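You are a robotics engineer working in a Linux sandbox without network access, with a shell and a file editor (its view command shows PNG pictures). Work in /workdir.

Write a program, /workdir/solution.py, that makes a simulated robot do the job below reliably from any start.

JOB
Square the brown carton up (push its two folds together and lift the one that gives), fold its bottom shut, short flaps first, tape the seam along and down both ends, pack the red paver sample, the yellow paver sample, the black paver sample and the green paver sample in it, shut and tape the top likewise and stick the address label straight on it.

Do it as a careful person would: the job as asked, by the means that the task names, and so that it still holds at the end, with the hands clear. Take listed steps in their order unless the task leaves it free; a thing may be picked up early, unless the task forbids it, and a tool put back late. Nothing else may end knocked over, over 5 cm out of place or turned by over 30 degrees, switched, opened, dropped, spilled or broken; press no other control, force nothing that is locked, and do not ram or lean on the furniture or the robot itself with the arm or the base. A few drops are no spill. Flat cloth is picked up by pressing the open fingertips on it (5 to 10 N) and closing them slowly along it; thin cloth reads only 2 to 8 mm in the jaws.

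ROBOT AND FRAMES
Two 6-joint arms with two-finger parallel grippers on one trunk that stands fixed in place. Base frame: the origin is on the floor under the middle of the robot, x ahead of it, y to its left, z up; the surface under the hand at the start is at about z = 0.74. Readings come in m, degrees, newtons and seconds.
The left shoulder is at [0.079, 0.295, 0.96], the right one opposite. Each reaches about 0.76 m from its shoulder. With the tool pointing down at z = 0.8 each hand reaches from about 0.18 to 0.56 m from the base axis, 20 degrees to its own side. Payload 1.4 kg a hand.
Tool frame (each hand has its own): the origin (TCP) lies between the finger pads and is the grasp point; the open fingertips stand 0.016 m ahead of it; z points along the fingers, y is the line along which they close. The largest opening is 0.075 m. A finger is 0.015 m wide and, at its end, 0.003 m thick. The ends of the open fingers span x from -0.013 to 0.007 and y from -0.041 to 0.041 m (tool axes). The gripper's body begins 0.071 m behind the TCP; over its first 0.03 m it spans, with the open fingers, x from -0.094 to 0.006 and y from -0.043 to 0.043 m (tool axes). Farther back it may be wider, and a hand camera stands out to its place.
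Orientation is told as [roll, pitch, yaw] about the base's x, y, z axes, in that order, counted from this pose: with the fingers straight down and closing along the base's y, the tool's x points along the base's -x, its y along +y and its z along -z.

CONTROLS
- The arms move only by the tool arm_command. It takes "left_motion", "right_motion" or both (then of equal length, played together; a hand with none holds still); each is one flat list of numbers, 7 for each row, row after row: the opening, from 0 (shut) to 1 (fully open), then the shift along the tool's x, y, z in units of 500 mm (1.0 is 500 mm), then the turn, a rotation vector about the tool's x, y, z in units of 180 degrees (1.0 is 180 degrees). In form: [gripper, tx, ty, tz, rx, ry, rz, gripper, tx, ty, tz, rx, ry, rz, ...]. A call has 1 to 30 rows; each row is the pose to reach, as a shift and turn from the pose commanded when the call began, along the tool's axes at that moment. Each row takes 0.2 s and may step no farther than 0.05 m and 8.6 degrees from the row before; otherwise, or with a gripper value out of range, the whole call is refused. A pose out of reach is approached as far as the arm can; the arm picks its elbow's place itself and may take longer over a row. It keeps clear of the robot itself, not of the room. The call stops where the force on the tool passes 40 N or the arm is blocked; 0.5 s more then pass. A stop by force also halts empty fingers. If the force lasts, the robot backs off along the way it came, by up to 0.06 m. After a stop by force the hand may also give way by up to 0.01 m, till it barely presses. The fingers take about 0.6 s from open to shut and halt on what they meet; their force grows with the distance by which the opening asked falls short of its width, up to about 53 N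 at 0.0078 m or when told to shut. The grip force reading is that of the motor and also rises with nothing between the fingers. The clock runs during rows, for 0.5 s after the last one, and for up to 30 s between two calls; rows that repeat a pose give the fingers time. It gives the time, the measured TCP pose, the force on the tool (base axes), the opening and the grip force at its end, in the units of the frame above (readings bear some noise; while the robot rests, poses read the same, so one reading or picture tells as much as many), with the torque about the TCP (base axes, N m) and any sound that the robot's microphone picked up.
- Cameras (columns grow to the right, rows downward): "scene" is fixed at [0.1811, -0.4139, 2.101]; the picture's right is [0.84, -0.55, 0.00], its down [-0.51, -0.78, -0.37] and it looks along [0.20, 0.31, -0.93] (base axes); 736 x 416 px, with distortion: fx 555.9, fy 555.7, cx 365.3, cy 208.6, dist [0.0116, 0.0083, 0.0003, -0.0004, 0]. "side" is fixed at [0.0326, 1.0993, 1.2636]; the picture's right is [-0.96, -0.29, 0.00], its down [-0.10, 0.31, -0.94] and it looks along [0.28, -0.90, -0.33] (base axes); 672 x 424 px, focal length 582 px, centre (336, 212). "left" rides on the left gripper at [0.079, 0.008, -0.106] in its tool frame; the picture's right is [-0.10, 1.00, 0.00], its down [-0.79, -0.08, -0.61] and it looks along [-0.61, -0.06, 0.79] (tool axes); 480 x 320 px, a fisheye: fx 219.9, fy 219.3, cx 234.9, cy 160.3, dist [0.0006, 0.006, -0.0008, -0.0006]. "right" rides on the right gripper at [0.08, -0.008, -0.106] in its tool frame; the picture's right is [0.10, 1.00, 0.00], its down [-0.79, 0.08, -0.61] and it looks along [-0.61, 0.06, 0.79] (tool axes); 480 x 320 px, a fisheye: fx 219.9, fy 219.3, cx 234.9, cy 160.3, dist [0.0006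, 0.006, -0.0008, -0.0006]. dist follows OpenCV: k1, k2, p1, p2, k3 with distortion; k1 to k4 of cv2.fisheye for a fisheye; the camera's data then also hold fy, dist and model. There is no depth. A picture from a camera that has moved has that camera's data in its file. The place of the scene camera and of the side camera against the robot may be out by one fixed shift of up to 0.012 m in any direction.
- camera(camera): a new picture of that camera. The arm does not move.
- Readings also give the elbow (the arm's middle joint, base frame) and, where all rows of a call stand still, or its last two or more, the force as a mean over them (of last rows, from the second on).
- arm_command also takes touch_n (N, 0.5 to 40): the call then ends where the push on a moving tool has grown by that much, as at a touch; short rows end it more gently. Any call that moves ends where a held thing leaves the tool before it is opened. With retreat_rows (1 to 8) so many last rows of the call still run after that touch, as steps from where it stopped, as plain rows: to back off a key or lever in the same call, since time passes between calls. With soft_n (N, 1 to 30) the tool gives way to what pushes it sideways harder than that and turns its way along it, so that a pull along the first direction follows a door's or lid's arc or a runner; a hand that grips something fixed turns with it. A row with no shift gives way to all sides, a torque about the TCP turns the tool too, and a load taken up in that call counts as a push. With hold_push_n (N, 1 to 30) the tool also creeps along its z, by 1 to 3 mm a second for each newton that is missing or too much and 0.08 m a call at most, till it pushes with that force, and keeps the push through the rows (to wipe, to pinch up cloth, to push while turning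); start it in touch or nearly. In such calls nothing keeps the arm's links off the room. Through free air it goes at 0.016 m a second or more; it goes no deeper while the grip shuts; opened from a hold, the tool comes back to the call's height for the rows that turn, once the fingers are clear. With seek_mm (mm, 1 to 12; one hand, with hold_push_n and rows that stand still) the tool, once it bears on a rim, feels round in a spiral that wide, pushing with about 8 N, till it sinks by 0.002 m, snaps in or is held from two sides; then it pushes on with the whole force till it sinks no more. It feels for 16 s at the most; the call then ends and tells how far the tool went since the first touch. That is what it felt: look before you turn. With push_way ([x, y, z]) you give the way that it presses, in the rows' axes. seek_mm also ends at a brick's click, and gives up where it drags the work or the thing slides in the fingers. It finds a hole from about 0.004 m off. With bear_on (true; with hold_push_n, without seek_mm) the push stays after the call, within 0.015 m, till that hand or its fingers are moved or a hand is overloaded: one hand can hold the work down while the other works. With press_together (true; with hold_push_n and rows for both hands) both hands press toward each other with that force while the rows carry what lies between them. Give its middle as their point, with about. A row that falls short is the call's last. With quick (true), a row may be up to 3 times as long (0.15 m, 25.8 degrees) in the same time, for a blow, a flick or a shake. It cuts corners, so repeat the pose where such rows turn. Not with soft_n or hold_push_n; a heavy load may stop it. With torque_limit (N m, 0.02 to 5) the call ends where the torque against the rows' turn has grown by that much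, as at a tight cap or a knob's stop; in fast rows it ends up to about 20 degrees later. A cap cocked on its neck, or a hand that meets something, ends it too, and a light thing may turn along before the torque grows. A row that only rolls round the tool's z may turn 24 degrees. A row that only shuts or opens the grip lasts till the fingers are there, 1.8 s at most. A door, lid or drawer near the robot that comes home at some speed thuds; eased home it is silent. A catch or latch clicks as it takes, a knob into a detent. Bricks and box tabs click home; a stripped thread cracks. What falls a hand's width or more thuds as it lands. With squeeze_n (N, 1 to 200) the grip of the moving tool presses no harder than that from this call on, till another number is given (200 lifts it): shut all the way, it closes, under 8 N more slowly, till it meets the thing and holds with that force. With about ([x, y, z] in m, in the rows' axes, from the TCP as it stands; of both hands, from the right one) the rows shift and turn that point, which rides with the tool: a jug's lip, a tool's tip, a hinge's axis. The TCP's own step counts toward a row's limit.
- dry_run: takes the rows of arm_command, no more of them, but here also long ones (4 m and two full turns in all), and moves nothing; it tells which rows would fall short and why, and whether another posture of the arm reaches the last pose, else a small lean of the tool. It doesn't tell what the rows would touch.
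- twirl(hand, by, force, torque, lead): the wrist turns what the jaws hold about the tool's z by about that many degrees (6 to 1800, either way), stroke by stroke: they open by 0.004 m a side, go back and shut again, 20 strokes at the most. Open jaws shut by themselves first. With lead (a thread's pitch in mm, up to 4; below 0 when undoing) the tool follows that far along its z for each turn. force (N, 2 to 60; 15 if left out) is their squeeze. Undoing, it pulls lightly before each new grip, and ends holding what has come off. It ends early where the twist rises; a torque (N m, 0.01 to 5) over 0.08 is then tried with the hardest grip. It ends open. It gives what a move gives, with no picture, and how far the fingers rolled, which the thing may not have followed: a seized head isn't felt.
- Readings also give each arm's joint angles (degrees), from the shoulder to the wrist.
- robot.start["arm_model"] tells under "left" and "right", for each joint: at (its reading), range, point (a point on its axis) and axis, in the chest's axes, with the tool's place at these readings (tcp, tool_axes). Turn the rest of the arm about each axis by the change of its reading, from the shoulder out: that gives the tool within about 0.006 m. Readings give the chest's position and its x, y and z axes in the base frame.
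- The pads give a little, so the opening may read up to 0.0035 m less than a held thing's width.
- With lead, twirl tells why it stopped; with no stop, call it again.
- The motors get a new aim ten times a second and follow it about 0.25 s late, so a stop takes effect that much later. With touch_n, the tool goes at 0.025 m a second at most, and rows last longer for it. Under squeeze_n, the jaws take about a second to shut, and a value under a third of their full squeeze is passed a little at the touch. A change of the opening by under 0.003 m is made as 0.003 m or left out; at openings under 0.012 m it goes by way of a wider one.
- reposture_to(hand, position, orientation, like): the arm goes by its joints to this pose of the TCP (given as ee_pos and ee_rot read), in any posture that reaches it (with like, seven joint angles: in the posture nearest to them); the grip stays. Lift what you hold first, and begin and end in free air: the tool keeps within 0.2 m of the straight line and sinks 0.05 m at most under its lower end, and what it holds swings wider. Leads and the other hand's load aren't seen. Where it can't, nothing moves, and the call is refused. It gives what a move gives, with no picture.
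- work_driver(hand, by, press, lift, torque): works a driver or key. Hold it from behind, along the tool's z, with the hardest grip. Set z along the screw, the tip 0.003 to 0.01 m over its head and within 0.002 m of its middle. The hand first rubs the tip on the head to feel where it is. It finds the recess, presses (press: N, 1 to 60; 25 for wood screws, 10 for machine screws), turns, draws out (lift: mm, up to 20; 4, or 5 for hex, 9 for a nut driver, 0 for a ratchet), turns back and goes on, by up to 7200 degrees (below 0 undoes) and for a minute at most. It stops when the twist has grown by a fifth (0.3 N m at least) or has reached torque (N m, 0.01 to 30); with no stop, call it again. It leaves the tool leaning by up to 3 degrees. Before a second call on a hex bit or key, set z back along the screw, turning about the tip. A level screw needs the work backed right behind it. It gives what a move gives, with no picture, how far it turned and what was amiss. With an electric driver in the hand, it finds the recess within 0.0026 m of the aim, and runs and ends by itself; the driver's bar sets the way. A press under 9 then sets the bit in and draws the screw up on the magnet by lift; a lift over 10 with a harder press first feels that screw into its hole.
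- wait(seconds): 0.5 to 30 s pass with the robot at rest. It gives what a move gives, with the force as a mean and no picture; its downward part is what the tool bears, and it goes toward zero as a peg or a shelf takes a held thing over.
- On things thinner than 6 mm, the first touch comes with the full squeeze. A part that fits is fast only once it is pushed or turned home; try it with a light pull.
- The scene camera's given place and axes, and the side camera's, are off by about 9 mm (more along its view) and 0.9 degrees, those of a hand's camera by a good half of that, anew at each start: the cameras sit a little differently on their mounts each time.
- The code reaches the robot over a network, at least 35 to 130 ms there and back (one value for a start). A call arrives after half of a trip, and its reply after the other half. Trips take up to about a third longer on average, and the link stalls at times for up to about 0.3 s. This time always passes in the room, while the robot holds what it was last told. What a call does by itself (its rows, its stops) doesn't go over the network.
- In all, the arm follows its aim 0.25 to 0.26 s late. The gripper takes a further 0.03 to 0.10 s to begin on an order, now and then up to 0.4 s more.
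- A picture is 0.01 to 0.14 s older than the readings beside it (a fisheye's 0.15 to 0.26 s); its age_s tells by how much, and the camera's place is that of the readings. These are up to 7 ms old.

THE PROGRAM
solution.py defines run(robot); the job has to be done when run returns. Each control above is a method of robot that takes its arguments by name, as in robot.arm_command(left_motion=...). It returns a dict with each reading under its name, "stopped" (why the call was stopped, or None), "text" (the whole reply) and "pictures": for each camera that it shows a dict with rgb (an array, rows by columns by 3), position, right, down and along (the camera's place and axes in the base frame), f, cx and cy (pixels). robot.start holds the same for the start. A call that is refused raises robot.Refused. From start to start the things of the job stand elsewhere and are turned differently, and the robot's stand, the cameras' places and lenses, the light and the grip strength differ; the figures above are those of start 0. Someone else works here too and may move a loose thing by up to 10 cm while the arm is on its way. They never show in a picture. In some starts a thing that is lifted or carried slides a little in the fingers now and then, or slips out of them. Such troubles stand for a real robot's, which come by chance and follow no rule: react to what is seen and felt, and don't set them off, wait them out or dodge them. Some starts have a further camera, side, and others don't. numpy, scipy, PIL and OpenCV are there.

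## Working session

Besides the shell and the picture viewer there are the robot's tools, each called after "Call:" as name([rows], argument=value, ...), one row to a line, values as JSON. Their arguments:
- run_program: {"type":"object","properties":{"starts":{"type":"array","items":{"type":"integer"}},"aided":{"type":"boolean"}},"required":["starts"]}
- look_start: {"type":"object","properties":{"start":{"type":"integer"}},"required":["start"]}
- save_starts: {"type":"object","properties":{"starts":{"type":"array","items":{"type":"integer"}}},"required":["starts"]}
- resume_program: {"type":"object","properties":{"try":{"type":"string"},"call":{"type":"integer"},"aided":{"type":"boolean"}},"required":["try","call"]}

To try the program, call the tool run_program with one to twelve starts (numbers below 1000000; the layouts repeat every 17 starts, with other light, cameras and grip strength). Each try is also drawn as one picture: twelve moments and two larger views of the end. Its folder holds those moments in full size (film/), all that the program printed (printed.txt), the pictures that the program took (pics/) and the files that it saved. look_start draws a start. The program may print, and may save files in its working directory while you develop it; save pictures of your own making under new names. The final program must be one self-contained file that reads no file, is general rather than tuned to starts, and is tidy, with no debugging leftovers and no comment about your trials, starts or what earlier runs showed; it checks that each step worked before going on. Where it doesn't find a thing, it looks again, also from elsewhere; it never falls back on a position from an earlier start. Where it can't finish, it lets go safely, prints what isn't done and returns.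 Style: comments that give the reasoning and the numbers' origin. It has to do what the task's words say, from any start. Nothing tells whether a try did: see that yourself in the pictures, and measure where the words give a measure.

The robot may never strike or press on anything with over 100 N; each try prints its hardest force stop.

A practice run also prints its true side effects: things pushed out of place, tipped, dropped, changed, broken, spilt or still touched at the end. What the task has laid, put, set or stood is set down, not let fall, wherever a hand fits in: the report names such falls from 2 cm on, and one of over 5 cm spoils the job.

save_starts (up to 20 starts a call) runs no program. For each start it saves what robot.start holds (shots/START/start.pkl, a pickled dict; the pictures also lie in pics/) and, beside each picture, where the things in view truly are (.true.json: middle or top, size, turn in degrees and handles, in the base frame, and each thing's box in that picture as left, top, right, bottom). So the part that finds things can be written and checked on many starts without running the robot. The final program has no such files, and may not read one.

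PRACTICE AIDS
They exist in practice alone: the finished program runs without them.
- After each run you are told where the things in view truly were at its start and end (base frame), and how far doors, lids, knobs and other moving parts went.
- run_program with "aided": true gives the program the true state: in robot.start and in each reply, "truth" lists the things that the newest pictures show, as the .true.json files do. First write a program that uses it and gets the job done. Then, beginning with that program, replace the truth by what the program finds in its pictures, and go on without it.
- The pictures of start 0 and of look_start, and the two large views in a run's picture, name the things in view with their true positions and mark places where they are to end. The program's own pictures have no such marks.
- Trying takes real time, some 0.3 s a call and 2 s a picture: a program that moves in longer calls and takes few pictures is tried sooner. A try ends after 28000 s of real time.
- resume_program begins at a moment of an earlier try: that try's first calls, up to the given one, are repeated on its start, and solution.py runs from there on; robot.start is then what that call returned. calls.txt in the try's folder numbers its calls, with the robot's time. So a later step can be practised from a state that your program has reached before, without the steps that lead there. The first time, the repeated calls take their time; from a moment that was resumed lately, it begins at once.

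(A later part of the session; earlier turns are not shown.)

```bash
cd /workdir/dev; cat shape.py plan.py flaps.py see.py
```

```text
from core import *


def hand_balls(width):
    """The hand as balls (x, y, z, radius) in its tool frame."""
    h = width / 2
    finger = [(-0.003, 0.002, 0.012, 0.004), (-0.004, 0.003, -0.005, 0.006), (-0.002, 0.007, -0.03, 0.007), (-0.025, 0.007, -0.03, 0.007),
              (-0.004, 0.013, -0.06, 0.011), (-0.04, 0.012, -0.055, 0.011), (-0.08, 0.013, -0.07, 0.011)]
    balls = [(x, s * (h + y), z, r) for x, y, z, r in finger for s in (-1, 1)]
    balls += [(x, y, -0.086, 0.015) for x in (-0.009, -0.044, -0.079) for y in (-0.03, 0, 0.03)]
    balls += [(-0.044, 0, -0.125, 0.033), (-0.044, 0, -0.166, 0.042), (0.083, 0, -0.112, 0.02), (0.05, 0, -0.115, 0.01), (0.02, 0, -0.115, 0.012)]
    return np.array(balls)


def placed(T, balls):
    return np.c_[T @ balls[:, :3], balls[:, 3]]


def arm_balls(kin, T, width):
    q = kin.inverse(T)
    if q is None:
        return placed(T, hand_balls(width))
    P = kin.frames(q)[1]
    links = [(*(a + t * (b - a)), 0.042) for a, b in ((P[1], P[2]), (P[2], P[3])) for t in np.linspace(0.15, 1, 6)]
    return np.r_[placed(T, hand_balls(width)), links]


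GUN_BALLS = np.array([(0, 0, z, 0.013) for z in (-0.014, 0.014)] + [(-0.105 + 0.03 * np.cos(a), 0.06 + 0.03 * np.sin(a), 0, 0.03) for a in np.arange(8) * np.pi / 4]
                     + [(x, 0.033, 0, 0.018) for x in np.linspace(-0.28, -0.17, 5)] + [(-0.04, 0.018, z, 0.018) for z in (-0.012, 0.012)])


def between(a, b):
    return (np.linalg.norm(a[:, None, :3] - b[:, :3], axis=-1) - a[:, None, 3] - b[:, 3]).min()


def from_block(balls, T, half):
    d = np.abs(T.inv() @ balls[:, :3]) - half
    return np.linalg.norm(np.maximum(d, 0), axis=1) + np.minimum(d.max(1), 0) - balls[:, 3]


def aim(azimuth, dip, roll=0.0):
    """Tool axes with the fingers pointing toward azimuth, dip degrees below the level; at roll 0 they close level and the camera is below."""
    return rot(Z, azimuth) @ rot(Y, dip - 90) @ DOWN @ rot(Z, roll)


TIP = vec(-0.003, 0, 0.014)


def tip_at(p, R):
    return Pose(np.asarray(p) - R @ TIP, R)
from shape import *

PLATFORM = (Pose((0.02, 0, 0.70)), vec(0.15, 0.6, 0.20))


def body_balls(arm, Q):
    """Centres (postures x balls x 3) and radii of the hand, its load and the two long links."""
    p, R, P, _ = arm.kin.chain(np.atleast_2d(Q) + arm.offset)
    hand = np.r_[hand_balls(arm.opening * 0.075), arm.carried]
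    t = np.linspace(0.15, 1, 6)[:, None]
    links = [P[:, [i]] + t * (P[:, [i + 1]] - P[:, [i]]) for i in (1, 2)]
    centres = np.concatenate([p[:, None] + hand[:, :3] @ R.transpose(0, 2, 1), *links], 1)
    return arm.base @ centres, np.r_[hand[:, 3], [0.042] * 12]


def clearance(arm, Q, blocks, other=None, floor=True):
    C, r = body_balls(arm, Q)
    gap = C[..., 2] - TABLE + (0 if floor else 0.05 * (r < 0.01) + 0.01)
    for T, half in blocks:
        d = np.abs((C - T.p) @ T.R) - half
        gap = np.minimum(gap, np.linalg.norm(np.maximum(d, 0), axis=-1) + np.minimum(d.max(-1), 0))
    if other:
        D, s = body_balls(other, other.q)
        d2 = (C * C).sum(-1)[..., None] + (D[0] * D[0]).sum(-1) - 2 * C @ D[0].T
        gap = np.minimum(gap, (np.sqrt(np.maximum(d2, 0)) - s).min(-1) - 0.02)
    return (gap - r).min(-1)


def ease(arm, poses, blocks, margin=20.0, room=0.025):
    """1 where the arm has its margin to the joint limits and room to the blocks at all poses; below 0 where it can't be there."""
    Q = [arm.kin.inverse(arm.base.inv() @ T) for T in poses]
    if any(q is None for q in Q):
        return -9.0
    Q = np.array(Q) - arm.offset
    joints = arm.kin.room(Q).min() / margin
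    return min(joints, 1.0, clearance(arm, Q, blocks + [PLATFORM], floor=False).min() / room) if joints > 0 else joints


def route(arm, T, blocks, other=None, room=0.028):
    """Joint-space corners of a way to T that keeps `room` from everything, less only near its two ends."""
    q0, q1 = arm.joints_for(arm.goal), arm.joints_for(T)
    if q1 is None:
        raise Failed('the %s hand cannot reach its place' % arm.side)
    ends = np.minimum(0.7 * clearance(arm, [q0, q1], blocks, other), clearance(arm, [q0, q1], blocks, other)) - 0.002
    reach = vec(0.4, 0.45, 0.35, 0.25, 0.2, 0.1) * np.pi / 180      # metres that a degree moves the hand
    far = lambda a, b: np.linalg.norm((a - b) * reach, axis=-1)

    def free(a, b):
        Q = np.linspace(a, b, int(far(a, b) / 0.012) + 2)
        need = np.minimum(room, np.minimum(ends[0] + 0.15 * far(Q, q0), ends[1] + 0.15 * far(Q, q1)))
        return (clearance(arm, Q, blocks, other) >= need).all()

    if free(q0, q1):
        return [q1]
    # Corners to try: the two ends lifted or drawn back, and random postures round the straight way.
    backed = [arm.joints_for(E.along(0, 0, -back).shifted(0, 0, up)) for E in (arm.goal, T) for back in (0, 0.06) for up in (0.06, 0.12, 0.2)]
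    backed = [q for q in backed if q is not None]
    rng, n = np.random.default_rng(0), 900
    V = q0 + np.clip(rng.uniform(-0.3, 1.3, (n, 1)), 0, 1) * (q1 - q0) + rng.normal(0, 1, (n, 6)) * rng.choice([6, 12, 25], (n, 1))
    V = np.concatenate([np.reshape(backed, (-1, 6)), V])
    keep = (arm.kin.room(V) > 4) & (clearance(arm, V, blocks, other) > room)
    rank = (far(V, q0) + far(V, q1)) * (np.arange(len(V)) >= len(backed))
    V = V[keep][np.argsort(rank[keep])][:150]
    outs, ins = [v for v in V if free(q0, v)], [v for v in V if free(v, q1)]
    pairs = sorted(((a, b) for a in outs for b in ins), key=lambda p: far(q0, p[0]) + far(*p) + far(p[1], q1))
    for a, b in pairs[:400]:
        if free(a, b):
            return [a, b, q1] if far(a, b) else [a, q1]
    if room > 0.012:
        return route(arm, T, blocks, other, room / 2)
    raise Failed('the %s hand finds no free way' % arm.side)


def way(rig, arm, T, blocks):
    other = rig.left if arm is rig.right else rig.right
    path = []
    for q in route(arm, T, blocks + [PLATFORM], other):
        path += arm.swing(arm.pose_of(q), start=path[-1] if path else None)
    return path[:-1] + [T]


def travel(rig, arm, T, blocks, *then, v=0.1):
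    return rig.move({arm: way(rig, arm, T, blocks) + through(T, then, v)})
from plan import *

LONG, WIDE, FLAP = 0.112, 0.0766, 0.075     # half length and half width to the walls' middles; a flap's depth
SIDES = {'right': 0, 'far': 90, 'left': 180, 'near': -90}


def hinge(side, angle, H):
    """Frame on a flap's hinge, z up the flap; at angle 0 (standing) it has the box's axes."""
    turn = Pose(R=rot(Z, SIDES[side]))
    return turn @ Pose((LONG if side in ('left', 'right') else WIDE, 0, H), rot(Y, -angle)) @ turn.inv()


def on_flap(side, angle, H, radius, across, R, off=0.004):
    """Hand with its tip on the outer face of a flap, and the direction in which it pushes."""
    F, out = hinge(side, angle, H), rot(Z, SIDES[side]) @ X
    return tip_at(F @ (off * out + across * np.abs(np.cross(Z, out)) + radius * Z), R), -F.R @ out


def pinch(side, angle, H, radius=0.05):
    return hinge(side, angle, H) @ Pose((-0.06, 0, radius), aim(0, 50))


def fork(H, tilt, rise=0.0):
    return Pose((0, -0.072, H - 0.007), rot(X, -tilt)) @ tip_at((-0.074, -0.006, rise), aim(0, 38))


def straddle(H, y=0.0, rise=0.0):
    return tip_at((-0.07, y, H + 0.008 + rise), aim(0, 45))


def on_near_flap(H, rise, y=-0.034):
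    return tip_at((0.04, y, H + 0.008 + rise), aim(95, 55))
from flaps import *
from scipy.optimize import minimize

# Lowest and highest log_colour of each kind of surface, counted from the table's green.
COLOURS = {'card': ((-1.6, -0.24, 0.28), (0.5, 0.02, 1.4)), 'red': ((-1.3, -0.9, 0.42), (0.4, -0.24, 1.6)),
           'yellow': ((-0.8, 0.02, 0.5), (0.7, 0.4, 1.6)), 'green': ((-0.9, 0.07, -0.15), (0.4, 0.4, 0.3)),
           'black': ((-1.7, -0.3, -0.03), (-0.24, -0.09, 0.2)), 'white': ((0.35, -0.3, -0.25), (2, 0, 0.25)),
           'gun': ((-1.2, -0.9, 0.76), (0.4, 0.06, 1.8)), 'table': ((-0.75, -0.22, -0.13), (0.35, 0.07, 0.25))}
BLEND = vec(0.12, 0.05, 0.1)


def likeness(picture, kind):
    low, high = (np.float32(v) for v in COLOURS[kind])
    inside = (np.minimum(picture.colour - low, high - picture.colour) / np.float32(BLEND)).min(-1)
    return np.clip(inside + 0.5, 0, 1)


def evidence(picture, kind):
    """+1 where a pixel speaks for a thing of that kind, -1 where against it, 0 where an arm is in the way."""
    own = likeness(picture, kind)
    against = np.minimum(likeness(picture, 'table'), 1 - own) if kind == 'card' else 1 - own
    return (own - against) * picture.free


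def table_green(pictures):
    grid, found = Grid(0.004), []
    for p in pictures:
        C = blur(log_colour(p.sample(p.rgb, grid.points(TABLE))), 1.0)
        C = C[table_mask(C) & (np.linalg.norm(grid.xy - p.pose.p[:2], axis=-1) < 1.6 * (p.pose.p[2] - TABLE))]
        found.append(C[C[:, 1] >= np.median(C[:, 1])] if len(C) else C)
    return np.median(np.concatenate(found), 0)


def prepare(picture, green, balls):
    """Colours counted from the table's, and the pixels that the arms (balls) leave free."""
    C = log_colour(picture.rgb) - np.float32(green)
    S = blur(C, 2.0)
    table = (np.abs(S[..., 1]) < 0.04) & (np.abs(S[..., 2]) < 0.07)
    if picture.fisheye and table.mean() > 0.03:     # the hand cameras set their exposure anew for each picture
        C[..., 0] -= np.percentile(S[..., 0][table], 55)
    near = np.linalg.norm(balls[:, None, :3] - balls[:, :3], axis=-1) < 0.05
    balls = ((balls[:, None] + balls) / 2)[np.triu(near)]
    local = picture.pose.inv() @ balls[:, :3]
    dist = np.linalg.norm(local, axis=1)
    free = np.ones(C.shape[:2], np.uint8)
    for (u, v), r, d, z in zip(picture.lens(local), balls[:, 3], dist, local[:, 2]):
        if z > 0.25 * d and d > r + 0.03:
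            cv2.circle(free, (int(u), int(v)), int(picture.f[0] * (r + 0.004 + 0.006 * d) / d * 1.1), 0, -1)
    if picture.fisheye:
        v, u = np.indices(free.shape)
        free[np.hypot(u - picture.c[0], v - picture.c[1]) > 1.03 * picture.f[0]] = 0
    picture.colour, picture.free = C, free.astype(np.float32)
    return picture


def on_table(x, y, yaw):
    return Pose((x, y, TABLE), rot(Z, yaw))


def yaw_of(T):
    return np.degrees(np.arctan2(T.R[1, 0], T.R[0, 0]))


def brick(x, y, z):
    return np.array([(a, b, c) for a in x for b in y for c in z])


def drum(x, y, r, z):
    return np.array([(x + r * np.cos(a), y + r * np.sin(a), c) for a in np.arange(16) * np.pi / 8 for c in z])


# Things as lists of convex parts, standing on z = 0.
PAVER = [brick((-0.0375, 0.0375), (-0.0225, 0.0225), (0, 0.035))]
LABEL = [brick((-0.057, 0.057), (-0.038, 0.038), (0.075,))]
GUN = [drum(-0.105, 0.06, 0.054, (0.005, 0.053)), brick((-0.295, -0.164), (0.022, 0.044), (0.013, 0.045))]
FLAT = [brick((-0.11, 0.26), (-0.124, 0.124), (0, 0.007))]


def lying(corner):
    """The opened carton on its front wall; corner is the angle at its left fold."""
    top = 0.153 * vec(np.cos(np.radians(corner)), 0, np.sin(np.radians(corner)))
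    floor = brick((-LONG, LONG), (-0.124, 0.124), (0,))
    return [np.r_[floor, floor + top]]


def standing(H, flaps, corner=90):
    """Four walls up to H, and those flaps that stand or lean at a given angle."""
    skew = np.array([[1, 0, 0], [np.cos(np.radians(corner)), np.sin(np.radians(corner)), 0], [0, 0, 1]])
    parts = []
    for side, turn in SIDES.items():
        out, across = ((LONG, WIDE) if turn % 180 == 0 else (WIDE, LONG))
        R = rot(Z, turn)
        parts.append(brick((out - 0.0015, out + 0.0015), (-across, across), (0, H)) @ R.T)
        if side in flaps:
            parts.append(hinge(side, flaps[side], H) @ (brick((-0.0015, 0.0015), (0.003 - across, across - 0.003), (0, FLAP)) @ R.T))
    if not flaps:
        parts = [np.concatenate(parts)]
    return [p @ skew for p in parts]


class Window:
    """A picture's evidence as a plain pinhole camera at its place sees it, aimed at a ball of the room."""

    def __init__(self, picture, kind, centre, radius, step):
        z = centre - picture.pose.p
        d = np.linalg.norm(z)
        x = unit(np.cross(picture.pose.R[:, 1], z))
        self.pose, self.f = Pose(picture.pose.p, np.column_stack([x, np.cross(z / d, x), z / d])), d / step
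        self.half = int(self.f * min(radius / np.sqrt(max(d * d - radius * radius, 1e-6)), 1.5))
        v, u = np.indices((2 * self.half + 1,) * 2) - self.half
        self.image = picture.sample(evidence(picture, kind), self.pose @ np.stack([u, v, 0 * u + self.f], -1))

    def cover(self, parts):
        mask = np.zeros(self.image.shape, np.uint8)
        for part in parts:
            P = (part - self.pose.p) @ self.pose.R
            uv = (P[:, :2] / np.maximum(P[:, 2:], 0.01) * self.f + self.half) * 16
            cv2.fillConvexPoly(mask, cv2.convexHull(uv.astype(np.int32)), 1, shift=4)
        return mask > 0


def fit(pictures, kind, shape, guess, extra=(), reach=0.03):
    """Pose on the table at which shape(*extra) best covers the pixels of its kind; extra holds (guess, spread) in degrees.
    Also gives the extra values and the share of the thing's visible pixels that have its colour."""
    parts = shape(*(e[0] for e in extra))
    points = np.concatenate(parts)
    centre = (points.min(0) + points.max(0)) / 2
    size = np.linalg.norm(points - centre, axis=1).max()
    step = 0.0005 + size / 200
    windows = [Window(p, kind, guess @ centre, size + reach, step) for p in pictures]
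    scale = vec(0.01, 0.01, np.degrees(0.01 / size), *(e[1] for e in extra))

    def place(z):
        x = z * scale
        return guess @ Pose().turned(Z, x[2], centre).shifted(x[0], x[1], 0), x[3:] + [e[0] for e in extra]

    def covered(z):
        T, values = place(z)
        placed_parts = [T @ p for p in (shape(*values) if extra else parts)]
        return np.concatenate([w.image[w.cover(placed_parts)] for w in windows])

    # What the pictures leave open stays near the guess: a step of one scale costs as much as a strip 1 mm wide along the thing.
    cost = lambda z: (np.hypot(z, 0.3).sum() * size * 0.001 / step ** 2) - covered(z).sum()
    z = np.zeros(len(scale))
    for wide in (reach / 0.02, 0.5):
        z = minimize(cost, z, method='Nelder-Mead', options=dict(initial_simplex=np.r_[[z], z + wide * np.eye(len(z))], xatol=0.03, fatol=1e9)).x
    w = covered(z)
    return *place(z), w[w > 0].sum() / max(np.abs(w).sum(), 0.2 * len(w) / len(windows), 1)


def search(pictures, kind, parts, turns, skip=()):
    """Best place for a thing anywhere on the table, by the outline of its top; skip lists blocks that it cannot be in."""
    grid = Grid(0.004, (0.12, 0.85))
    P = grid.points(TABLE + max(p[:, 2].max() for p in parts))
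    total, count = 0, 0.3
    for p in pictures:
        steep = np.float32(np.linalg.norm(P[..., :2] - p.pose.p[:2], axis=-1) < 1.2 * (p.pose.p[2] - P[0, 0, 2]))
        total, count = total + p.sample(evidence(p, kind), P) * steep, count + p.sample(p.free, P) * steep
    seen = np.float32(total / count)
    for T, half in skip:
        seen[(np.abs((P - T.p) @ T.R)[..., :2] < half[:2]).all(-1)] = -0.3
    n = int(max(np.linalg.norm(p[:, :2], axis=1).max() for p in parts) / grid.step) + 5
    best = []
    for yaw in turns:
        inside = np.zeros((2 * n + 1,) * 2, np.uint8)
        for p in parts:
            cv2.fillConvexPoly(inside, cv2.convexHull(np.int32(np.round((p @ rot(Z, yaw).T)[:, 1::-1] / grid.step)) + n), 1)
        ring = np.float32(dilate(inside, 4) & ~dilate(inside, 1))
        score = cv2.filter2D(seen, -1, inside / np.float32(inside.sum()) - 0.6 * ring / ring.sum(), borderType=cv2.BORDER_CONSTANT)
        best.append((score.max(), *grid.xy[np.unravel_index(score.argmax(), score.shape)], yaw))
    return on_table(*max(best)[1:])


def table_limits(scene):
    """x of the table's near edge (the first row of the map that is largely green) and of the white board behind the work."""
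    grid = Grid(0.004, (0.12, 0.9), (-0.45, 0.3))
    P, x = grid.points(TABLE), grid.xy[:, 0, 0]
    green = scene.sample(np.float32(blur(scene.colour, 1.0)[..., 1] > -0.08), P).mean(1)
    white = scene.sample(likeness(scene, 'white') * scene.free, P)[:, grid.xy[0, :, 1] < -0.03].mean(1)
    edge = x[np.argmax(green > 0.25)]
    return edge, np.r_[x[(white > 0.15) & (x > edge + 0.35)], edge + 0.5].min()
```

```bash
cd /workdir/dev; cat dry.py fake.py dbg.py xh.py reg.py
```

```text
"""Offline run of the whole job on the known layouts with a perfect robot and perfect sight."""
import sys, pickle, time, traceback; sys.path.insert(0, '/workdir/dev')
import job, dbg
from job import *
from fake import Fake
LAY = pickle.load(open('/workdir/dev/layouts.pkl', 'rb'))
GUESS = {9: (0.24, 0.72), 13: (0.24, 0.72), 14: (0.31, 0.78), 15: (0.21, 0.68), 16: (0.25, 0.72)}
class Pic:
    free = np.ones((2, 2), np.float32); colour = np.zeros((2, 2, 3), np.float32)
    def sample(self, im, P): return np.zeros(P.shape[:-1])
class Bot(Fake):
    def reply(self, **kw):
        r = super().reply(**kw)
        for s in self.T:
            if self.w[s] < 1e-6 and getattr(self, 'job', None):
                f = sys._getframe(1); name = None
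                while f:
                    if f.f_code.co_name == 'take' and f.f_locals['arm'].side == s: name = f.f_locals['name']
                    f = f.f_back
                a = getattr(self.job.rig, s); name = name or (a in self.job.held and self.job.held[a][0])
                if name: r[s + '_grip_width'] = 0.022 if name == 'gun' else 0.045
        return r
    def sync(self): pass
    def arm_command(self, **kw):
        self.rig = None; r = super().arm_command(**kw); r['heard'] = 'rip snap'; return r
def watch(j, bot):
    rig, move = j.rig, j.rig.move; bot.seen = []
    def spy(paths, **kw):
        r = move(paths, **kw)
        f = sys._getframe(1)
        while f and (not f.f_code.co_filename.endswith('job.py') or f.f_code.co_name in ('travel', 'park', 'release', 'lay')): f = f.f_back
        if f and hasattr(j, 'wall'):
            fixed = j.blocks('box', 'carton', 'gun', *PAVERS, *['label'] * (f.f_code.co_name == 'label')) + [PLATFORM]
            n = max(map(len, paths.values())); idx = sorted({*range(0, n, 2), n - 1})
            Q = {a: np.array([a.joints_for(paths[a][min(i, len(paths[a]) - 1)] if a in paths else a.goal) for i in idx]) for a in rig.arms}
            B = [body_balls(a, Q[a]) for a in rig.arms]
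            gap = min(between(*[np.c_[C[i], r] for C, r in B]) for i in range(len(idx)))
            bot.seen.append((f'{f.f_code.co_name}:{f.f_lineno}', {a.side: int(a.kin.room(Q[a]).min()) for a in paths}, gap, bot.t, min(clearance(a, Q[a], fixed, floor=False).min() for a in paths)))
        for a in rig.arms: a.q = a.joints_for(a.goal)
        return r
    rig.move = spy
class Dry(Job):
    def look(self, *a): return [Pic()]
    def find(self, name, *a): return True
    def see_box(self, flaps, *a, corner=None): return corner or 0
    def survey(self):
        T, lim = LAY[self.lay]; self.edge, self.wall = lim or GUESS[self.lay]; p = list(PAVERS)
        self.at['gun'] = on_table(0.53, -0.57, 10).along(0.1415, -0.051, 0)
        for t in T:
            x, y = t['centre'][:2]
            if t['name'] == 'paver sample': self.at[p.pop(0)] = on_table(x, y, t['yaw'] + 90)
            if t['name'] == 'address label': self.at['label'] = on_table(x, y, t['yaw'] + 90)
            if t['name'] == 'brown carton': self.at['carton'] = on_table(x, y, t['yaw'])
            if t['name'] == 'red tape gun': self.at['gun'] = on_table(x, y, t['yaw']).along(0.1415, -0.051, 0)
        self.gun_home = self.at['gun']; self.rig.park()
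job.fit = lambda pictures, kind, shape, guess, extra=(), **k: (guess, [e[0] for e in extra], 1)
def dry(lay, verbose=True):
    bot = Bot(pickle.load(open('/workdir/shots/9/start.pkl', 'rb'))); j = Dry(bot); j.lay = lay; bot.job, bot.rig = j, j.rig; t0 = time.time(); err = ''; watch(j, bot)
    try:
        for name, step in j.steps(): step()
    except Failed as e: err = 'FAILED %s: %s' % (name, e)
    except Exception: err = traceback.format_exc()[-700:]
    f = lambda T: '(%.2f %.2f %.0f)' % (*T.p[:2], yaw_of(T))
    bad = {}
    for n, m, gap, t, g in bot.seen:
        for k, v, lim in [(s[0], v, 10) for s, v in m.items()] + [('gap', int(gap * 1000), 20), ('fix', int(g * 1000), 10)]:
            if v < lim: bad[n + k] = min(v, bad.get(n + k, 99))
    print(lay, f(j.spot), f(j.flat_spot), 't', round(bot.t), 'cpu', round(time.time() - t0), 'puts', sum(l[0].startswith('put') for l in bot.seen) // 4, 'slides', sum(l[0].startswith('slide') for l in bot.seen), ' '.join(f'{k}={v}' for k, v in bad.items()), err, flush=True)
    return bot, j
if __name__ == '__main__':
    for lay in map(int, sys.argv[1:]): dry(lay)
"""A robot that follows its commands perfectly: catches crashes, bad margins and arm-to-arm clashes before a real run."""
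import sys, os, pickle, importlib.util; sys.path.insert(0, '/workdir/dev')
from plan import *
import dbg
class Fake:
    class Refused(Exception): pass
    def __init__(self, start=None):
        self.start = start or {}; self.t = 0; self.T = {}; self.w = {'left': 0.075, 'right': 0.075}; self.rig = None; self.log = []
        self.kin = {s: Kinematics(s) for s in ('left', 'right')}
        self.pic = pickle.load(open('/workdir/shots/9/start.pkl', 'rb'))['pictures']
        if start:
            for s in self.kin: self.T[s] = Pose(start[s + '_ee_pos'], rpy_to_R(start[s + '_ee_rot']))
    def reply(self, **kw):
        r = dict(stopped=None, text='', time_s=self.t, truth=[], **kw)
        for s, T in self.T.items():
            q = self.kin[s].inverse(T); q = np.zeros(6) if q is None else q
            r.update({s + '_ee_pos': T.p, s + '_ee_rot': R_to_rpy(T.R), s + '_joint angles': np.insert(q, 2, 0), s + '_ft_force': [0, 0, 0], s + '_ft_torque': [0, 0, 0], s + '_grip_width': max(self.w[s], 0.0026), s + '_grasp_force': 0})
        return r
    def sync(self):
        obj = dbg.S.get('obj'); self.rig = obj if hasattr(obj, 'arms') else getattr(obj, 'rig', self.rig)
        if not self.T: self.T = {a.side: a.cmd for a in self.rig.arms}
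    def arm_command(self, **kw):
        self.sync(); rows = {}
        for s in self.kin:
            if s + '_motion' in kw:
                m = np.reshape(kw[s + '_motion'], (-1, 7)); rows[s] = [self.T[s] @ Pose(r[1:4] * 0.5, from_rotvec(r[4:] * np.pi)) for r in m]
                self.w[s] = m[-1, 0] * 0.075
        n = len(m); mg = {s: int(min(self.kin[s].margin(T) for T in p)) for s, p in rows.items()}; gap = 1
        for i in range(n):
            for s in rows: self.T[s] = rows[s][i]
            if self.rig and i % 2 == 0:
                b = [body_balls(a, self.kin[a.side].inverse(self.T[a.side])) for a in self.rig.arms if self.kin[a.side].inverse(self.T[a.side]) is not None]
                if len(b) == 2: gap = min(gap, between(*[np.c_[C[0], r] for C, r in b]))
        self.t += 0.2 * n + 0.6
        f = sys._getframe(1)
        while f and os.path.basename(f.f_code.co_filename) in ('core.py', 'plan.py', 'dbg.py', 'fake.py'): f = f.f_back
        self.log.append((f'{f.f_code.co_name}:{f.f_lineno}', mg, round(float(gap), 3), round(self.t)))
        return self.reply()
    def camera(self, camera): self.sync(); return self.reply(pictures={camera: self.pic.get(camera, self.pic['scene'])})
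    def wait(self, seconds): self.t += seconds; return self.reply()
    def reposture_to(self, hand, position, orientation): self.T[hand] = Pose(position, rpy_to_R(orientation)); return self.reply()
if __name__ == '__main__':
    os.makedirs('/tmp/fake', exist_ok=True); os.chdir('/tmp/fake'); os.system('rm -f /tmp/fake/*')
    spec = importlib.util.spec_from_file_location('sol', '/workdir/solution.py'); m = importlib.util.module_from_spec(spec); spec.loader.exec_module(m)
    f = Fake(); m.run(f)
    print([l for l in f.log if min(l[1].values()) < 12 or l[2] < 0.03], 'calls', len(f.log), 't', round(f.t))
    print(os.popen('grep -A14 Traceback log.txt').read())
"""Development helpers: logging, picture saving, checkpoints."""
import pickle, time, os, traceback
import cv2, numpy as np
np.set_printoptions(precision=3, suppress=True, linewidth=200)
S = dict(n=0, t=0.0, truth=None, t0=time.time(), npic=0, tag='')
def say(*a):
    with open('log.txt', 'a') as f: print(f"[{S['n']}|{S['t']:.0f}]", *a, file=f)
class Spy:
    def __init__(self, robot):
        self._r = robot; self.start = robot.start; self.Refused = robot.Refused; S['truth'] = robot.start.get('truth')
    def __getattr__(self, name):
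        def f(**kw):
            r = getattr(self._r, name)(**kw); S['n'] += 1
            S['t'] = r.get('time_s', S['t']); S['truth'] = r.get('truth', S['truth']); S['last'] = r
            odd = [f'{k}: {v}' for k, v in r.items() if k not in ('text', 'truth', 'pictures', 'time_s', 'taken') and not any(w in k for w in ('mean force', 'stops so far', 'stopped in', '_ee_', '_ft_', '_grip_w', '_grasp_f', 'joint', 'elbow', 'chest')) and v]
            if odd: say('ODD', name, odd)
            with open('trace.txt', 'a') as g: print(S['n'], name, {k: v for k, v in kw.items() if 'motion' not in k}, r['text'].replace('\n', '; '), file=g)
            for c, p in r.get('pictures', {}).items():
                n = f"p{S['n']:03d}_{S['tag']}_{c}"
                cv2.imwrite(n + '.png', p['rgb'][..., ::-1])
                pickle.dump(({k: v for k, v in p.items() if k != 'rgb'}, S['truth']), open(n + '.pk', 'wb'))
            return r
        return f
def snap(rig, tag, *cams):
    S['tag'] = tag
    out = [rig.look(c) for c in cams or ('scene', 'side')]
    S['tag'] = ''
    return out
def thing(name):
    t = [t for t in S['truth'] or [] if t['name'] == name]
    return t[0] if t else None
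def angles():
    return ' '.join(f"{''.join(w[0] for w in t['name'].split()[2:])if 'back b' not in t['name'] else 'Kbf'}={t['now']:.0f}".replace('btf', 'Ktf') for t in sorted(S['truth'] or [], key=lambda t: t['name'][-8:]) if 'now' in t)
def carton():
    t = thing('brown carton'); i = thing('brown carton inside')
    return f"carton {t and (t['centre'], t['yaw'], t['tilt'])} in {i and (i.get('top', i.get('centre')), i['yaw'])} | {angles()}"
def state(a):
    return f"{a.side[0]} at{a.at} err{((a.at.p - a.goal.p) * 1000).round(1)} {a.at.gap(a.goal)[1]:.1f}d F{a.force.round(0)} w{a.width * 1000:.1f}"
def checkpoint(name, obj):
    rig = obj if hasattr(obj, 'robot') else obj.rig
    r, rig.robot = rig.robot, None
    pickle.dump((S['n'], obj), open(f'ck_{name}.pkl', 'wb')); rig.robot = r
    say('checkpoint', name, 'call', S['n'], 'real', round(time.time() - S['t0']))
def restore(run, name, robot):
    S['n'], obj = pickle.load(open(f'/workdir/runs/{run}/ck_{name}.pkl', 'rb'))
    rig = obj if hasattr(obj, 'robot') else obj.rig
    rig.robot = robot; S['obj'] = obj
    return obj
def guarded(f):
    def run(robot):
        try: f(Spy(robot))
        except Exception:
            say(traceback.format_exc()[-900:]); print(traceback.format_exc()[-200:])
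            if 'obj' in S: checkpoint('crash', S['obj'])
        say('end real', round(time.time() - S['t0']))
    return run
def cam_pose(arm, eye, target, free=lambda T: True):
    """A reachable hand pose whose camera sits at eye and sees target in the upper middle of its picture."""
    from kin import Pose, unit, rot, X, Z
    best = None
    z = unit(np.asarray(target) - eye)
    x0 = unit(np.cross(z, Z + 0.01 * X))
    for a in range(0, 360, 10):
        x = rot(z, a) @ x0
        for tilt in (10, 20):
            C = Pose(eye, np.column_stack([x, np.cross(z, x), z])).turned(x, -tilt)
            T = C @ arm.mount.inv()
            if arm.margin(T) > 2 and free(T):
                s = min(arm.margin(T), 10) - abs(arm.joints_for(T)[5]) * 0.02
                if best is None or s > best[0]: best = s, T

def torques(a):
    """Joint deflection (deg) and joint torque from the reported wrench."""
    q = a.kin.inverse(a.cmd)
    return (a.q - q), a.kin.jacobian(a.q).T @ np.r_[a.force, a.torque]

def wall():
    t = [t['now'] if 'back wall' not in t['name'] else 180 - t['now'] for t in S['truth'] if 'wall' in t['name'] and 'now' in t]
    c = thing('brown carton')
    return t and round(t[0], 1), c and (c['centre'], c['yaw'], c['tilt'])
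def truth_blocks(T=None):
    from kin import Pose, rot, Z
    return [(t['name'], Pose(t['centre'], rot(Z, t['yaw'])), np.array(t['size']) / 2) for t in T or S['truth'] if 'size' in t and 'centre' in t and 'carton' not in t['name']]
def clear(arm, T, blocks):
    from shape import arm_balls, from_block
    b = arm_balls(arm.kin, T, arm.opening * 0.075)
    return min((round(float(from_block(b, P, h).min()), 3), n) for n, P, h in blocks), int(arm.margin(T))
"""experiment helpers"""
from plan import *
from dbg import *
def body():
    a, b = (thing('brown carton ' + k) for k in ('left wall', 'right wall'))
    if not (a and b): return None
    a, b = a['centre'], b['centre']; d = np.subtract(b, a); c = (np.add(a, b)) / 2
    return Pose((c[0], c[1], 0.74), rot(Z, np.degrees(np.arctan2(d[1], d[0]))))
def bs():
    b = body()
    return b and '(%.3f %.3f %.0f)' % (b.p[0], b.p[1], np.degrees(np.arctan2(b.R[1, 0], b.R[0, 0])))
def arc(B, H, n, a, R3, r=0.05, w=0.0, off=0.005, f=0.0):
    d = 0.11 if n % 180 == 0 else 0.075
    P = Pose(R=rot(Z, n)) @ Pose((d, 0, H), rot(Y, -a))
    return pushing(B @ tip_at(P @ vec(off, w, r), R3), B.R @ P.R @ vec(-f, 0, 0), TIP)
def rel(B, a):
    return f"{a.side[0]} tip{(B.inv() @ (a.at @ TIP) * 1000).round()} err{(B.R.T @ (a.at.p - a.goal.p) * 1000).round()} F{(B.R.T @ a.force).round()}"
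def flap(n, a, H):
    d = 0.11 if n % 180 == 0 else 0.075
    return Pose(R=rot(Z, n)) @ Pose((d, 0, H), rot(Y, -a)) @ Pose(R=rot(Z, -n))
GRIP_B = Pose((-0.178, 0.033, -0.004), rot(Y, -20) @ rot(Z, 180) @ DOWN)
GUN_UP = np.column_stack([-Z, X, -Y])
def gun_at(B, x, z, lean, fx=0, fz=0, y=0, grip=GRIP_B):
    return pushing(B @ Pose((x, y, z), rot(Y, -lean) @ GUN_UP) @ grip, B.R @ vec(fx, 0, fz), grip.inv().p)
def gun_rel(B, R, grip=GRIP_B):
    G = B.inv() @ R.at @ grip.inv(); w = np.degrees(rotvec(G.R @ GUN_UP.T))
    return f"roller{(G.p * 1000).round()} lean {-w[1]:.0f} roll {w[0]:.0f} yaw {w[2]:.0f} F{(B.R.T @ R.force).round()}"
def extra():
    return [{k: v for k, v in t.items() if k != 'box'} for t in S['truth'] or [] if 'tape' in t['name'] or 'strip' in t['name']]
from cam import *
from scipy.optimize import least_squares


def blur(a, s):
    return cv2.GaussianBlur(a, (0, 0), s)


def disc(r):
    return cv2.getStructuringElement(cv2.MORPH_ELLIPSE, (2 * r + 1, 2 * r + 1))


def erode(m, r):
    return cv2.erode(m.astype(np.uint8), disc(r)) > 0


def dilate(m, r):
    return cv2.dilate(m.astype(np.uint8), disc(r)) > 0


def log_colour(rgb):
    """Log brightness, green against magenta, and red against blue: a colour cast only shifts them."""
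    L = np.log(rgb.astype(np.float32) + 6)
    return np.stack([L.mean(-1), L[..., 1] - (L[..., 0] + L[..., 2]) / 2, L[..., 0] - L[..., 2]], -1)


def table_mask(C):
    """Where a map shows the bare table: its green paint and the grey patches worn into it."""
    S = blur(C, 1.0)
    green = (S[..., 1] > 0.11) & (S[..., 0] > 3.9) & (np.abs(S[..., 2]) < 0.45)
    if green.sum() < 300:
        return green
    L, g, rb = np.median(S[green], 0)
    near = blur(green.astype(np.float32), 12) > 0.08
    ok = (np.abs(S[..., 0] - L) < 0.33) & (S[..., 1] > g - 0.27) & (S[..., 1] < g + 0.12) & (np.abs(S[..., 2] - rb - 0.04) < 0.17)
    ok = cv2.morphologyEx((ok & near).astype(np.uint8), cv2.MORPH_CLOSE, disc(2))
    return erode(ok, 3)


def texture(picture, grid, pose=None):
    pose = pose or picture.pose
    P = grid.points(TABLE)
    C = log_colour(picture.sample(picture.rgb, P, pose))
    mask = table_mask(C)
    rise = pose.p[2] - TABLE
    if picture.fisheye:
        mask &= np.linalg.norm(P[..., :2] - pose.p[:2], axis=-1) < 1.6 * rise
    w = mask.astype(np.float32)
    F = []
    for k, fine, coarse in ((0, 0.9, 4.0), (1, 1.3, 7.0)):
        d = blur(C[..., k] * w, fine) / (blur(w, fine) + 1e-6) - blur(C[..., k] * w, coarse) / (blur(w, coarse) + 1e-6)
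        s = d[mask].std() if mask.any() else 1.0
        F.append(np.clip(d / s, -3, 3) * w)
    return np.stack(F, -1), mask


def match_patches(F, mask, ref, half, reach, stride):
    """Cells of F and the cells of ref that look like them."""
    out = []
    n = half + reach
    ref = cv2.copyMakeBorder(ref, n, n, n, n, cv2.BORDER_CONSTANT)
    for r in range(half, F.shape[0] - half, stride):
        for c in range(half, F.shape[1] - half, stride):
            m = mask[r - half:r + half + 1, c - half:c + half + 1]
            if m.mean() < 0.5:
                continue
            t = F[r - half:r + half + 1, c - half:c + half + 1]
            s = cv2.matchTemplate(ref[r:r + 2 * n + 1, c:c + 2 * n + 1], t, cv2.TM_CCORR)
            e = cv2.matchTemplate((ref[r:r + 2 * n + 1, c:c + 2 * n + 1] ** 2).sum(-1), m.astype(np.float32), cv2.TM_CCORR)
            s = s / np.sqrt((t * t).sum() * np.maximum(e, m.sum() * 0.8))
            i, j = np.unravel_index(s.argmax(), s.shape)
            if s[i, j] < 0.3 or not (0 < i < 2 * reach and 0 < j < 2 * reach):
                continue
            di = (s[i + 1, j] - s[i - 1, j]) / (4 * s[i, j] - 2 * s[i + 1, j] - 2 * s[i - 1, j])
            dj = (s[i, j + 1] - s[i, j - 1]) / (4 * s[i, j] - 2 * s[i, j + 1] - 2 * s[i, j - 1])
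            mr, mc = np.argwhere(m).mean(0) - half
            out.append((r + mr, c + mc, r + mr + i + di - reach, c + mc + j + dj - reach, s[i, j]))
    return np.array(out).reshape(-1, 5)


def nudged(pose, x):
    return Pose(pose.p + x[:3], from_rotvec(x[3:6]) @ pose.R)


def locate(picture, ref, grid, guess=None, near=False):
    """True pose of a hand camera over the table map ref, and the pairs (pixel, table point) behind it."""
    guess = guess or picture.pose
    pose = guess
    for half, reach, stride, tol in ((12, 6, 12, 0.003), (12, 3, 10, 0.0018)) if near else ((16, 28, 14, 0.008), (12, 8, 12, 0.003)):
        F, mask = texture(picture, grid, pose)
        m = match_patches(F, mask, ref, half, reach, stride)
        if len(m) < 8:
            return None
        uv = picture.project(grid.world(m[:, :2], TABLE), pose)
        P = grid.world(m[:, 2:4], TABLE)
        keep = np.ones(len(m), bool)
        if reach > 10:
            _, inl = cv2.estimateAffinePartial2D(m[:, :2].copy(), m[:, 2:4].copy(), ransacReprojThreshold=tol / grid.step)
            keep = inl.ravel() > 0
        rays = picture.local_rays(uv)

        def miss(x):
            T = nudged(guess, x)
            d = rays @ T.R.T
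            return (T.p + d * ((TABLE - T.p[2]) / d[:, 2])[:, None] - P)[:, :2]
        x = np.r_[pose.p - guess.p, rotvec(pose.R @ guess.R.T)]
        x = least_squares(lambda x: np.r_[miss(x)[keep].ravel() / tol * 2, x[:3] / 0.03, x[3:] / 0.12], x, loss='cauchy', x_scale=0.01).x
        pose = nudged(guess, x)
        err = np.linalg.norm(miss(x), axis=1)
        keep = err < tol
    return pose, uv[keep], P[keep], len(m), np.median(err)
```

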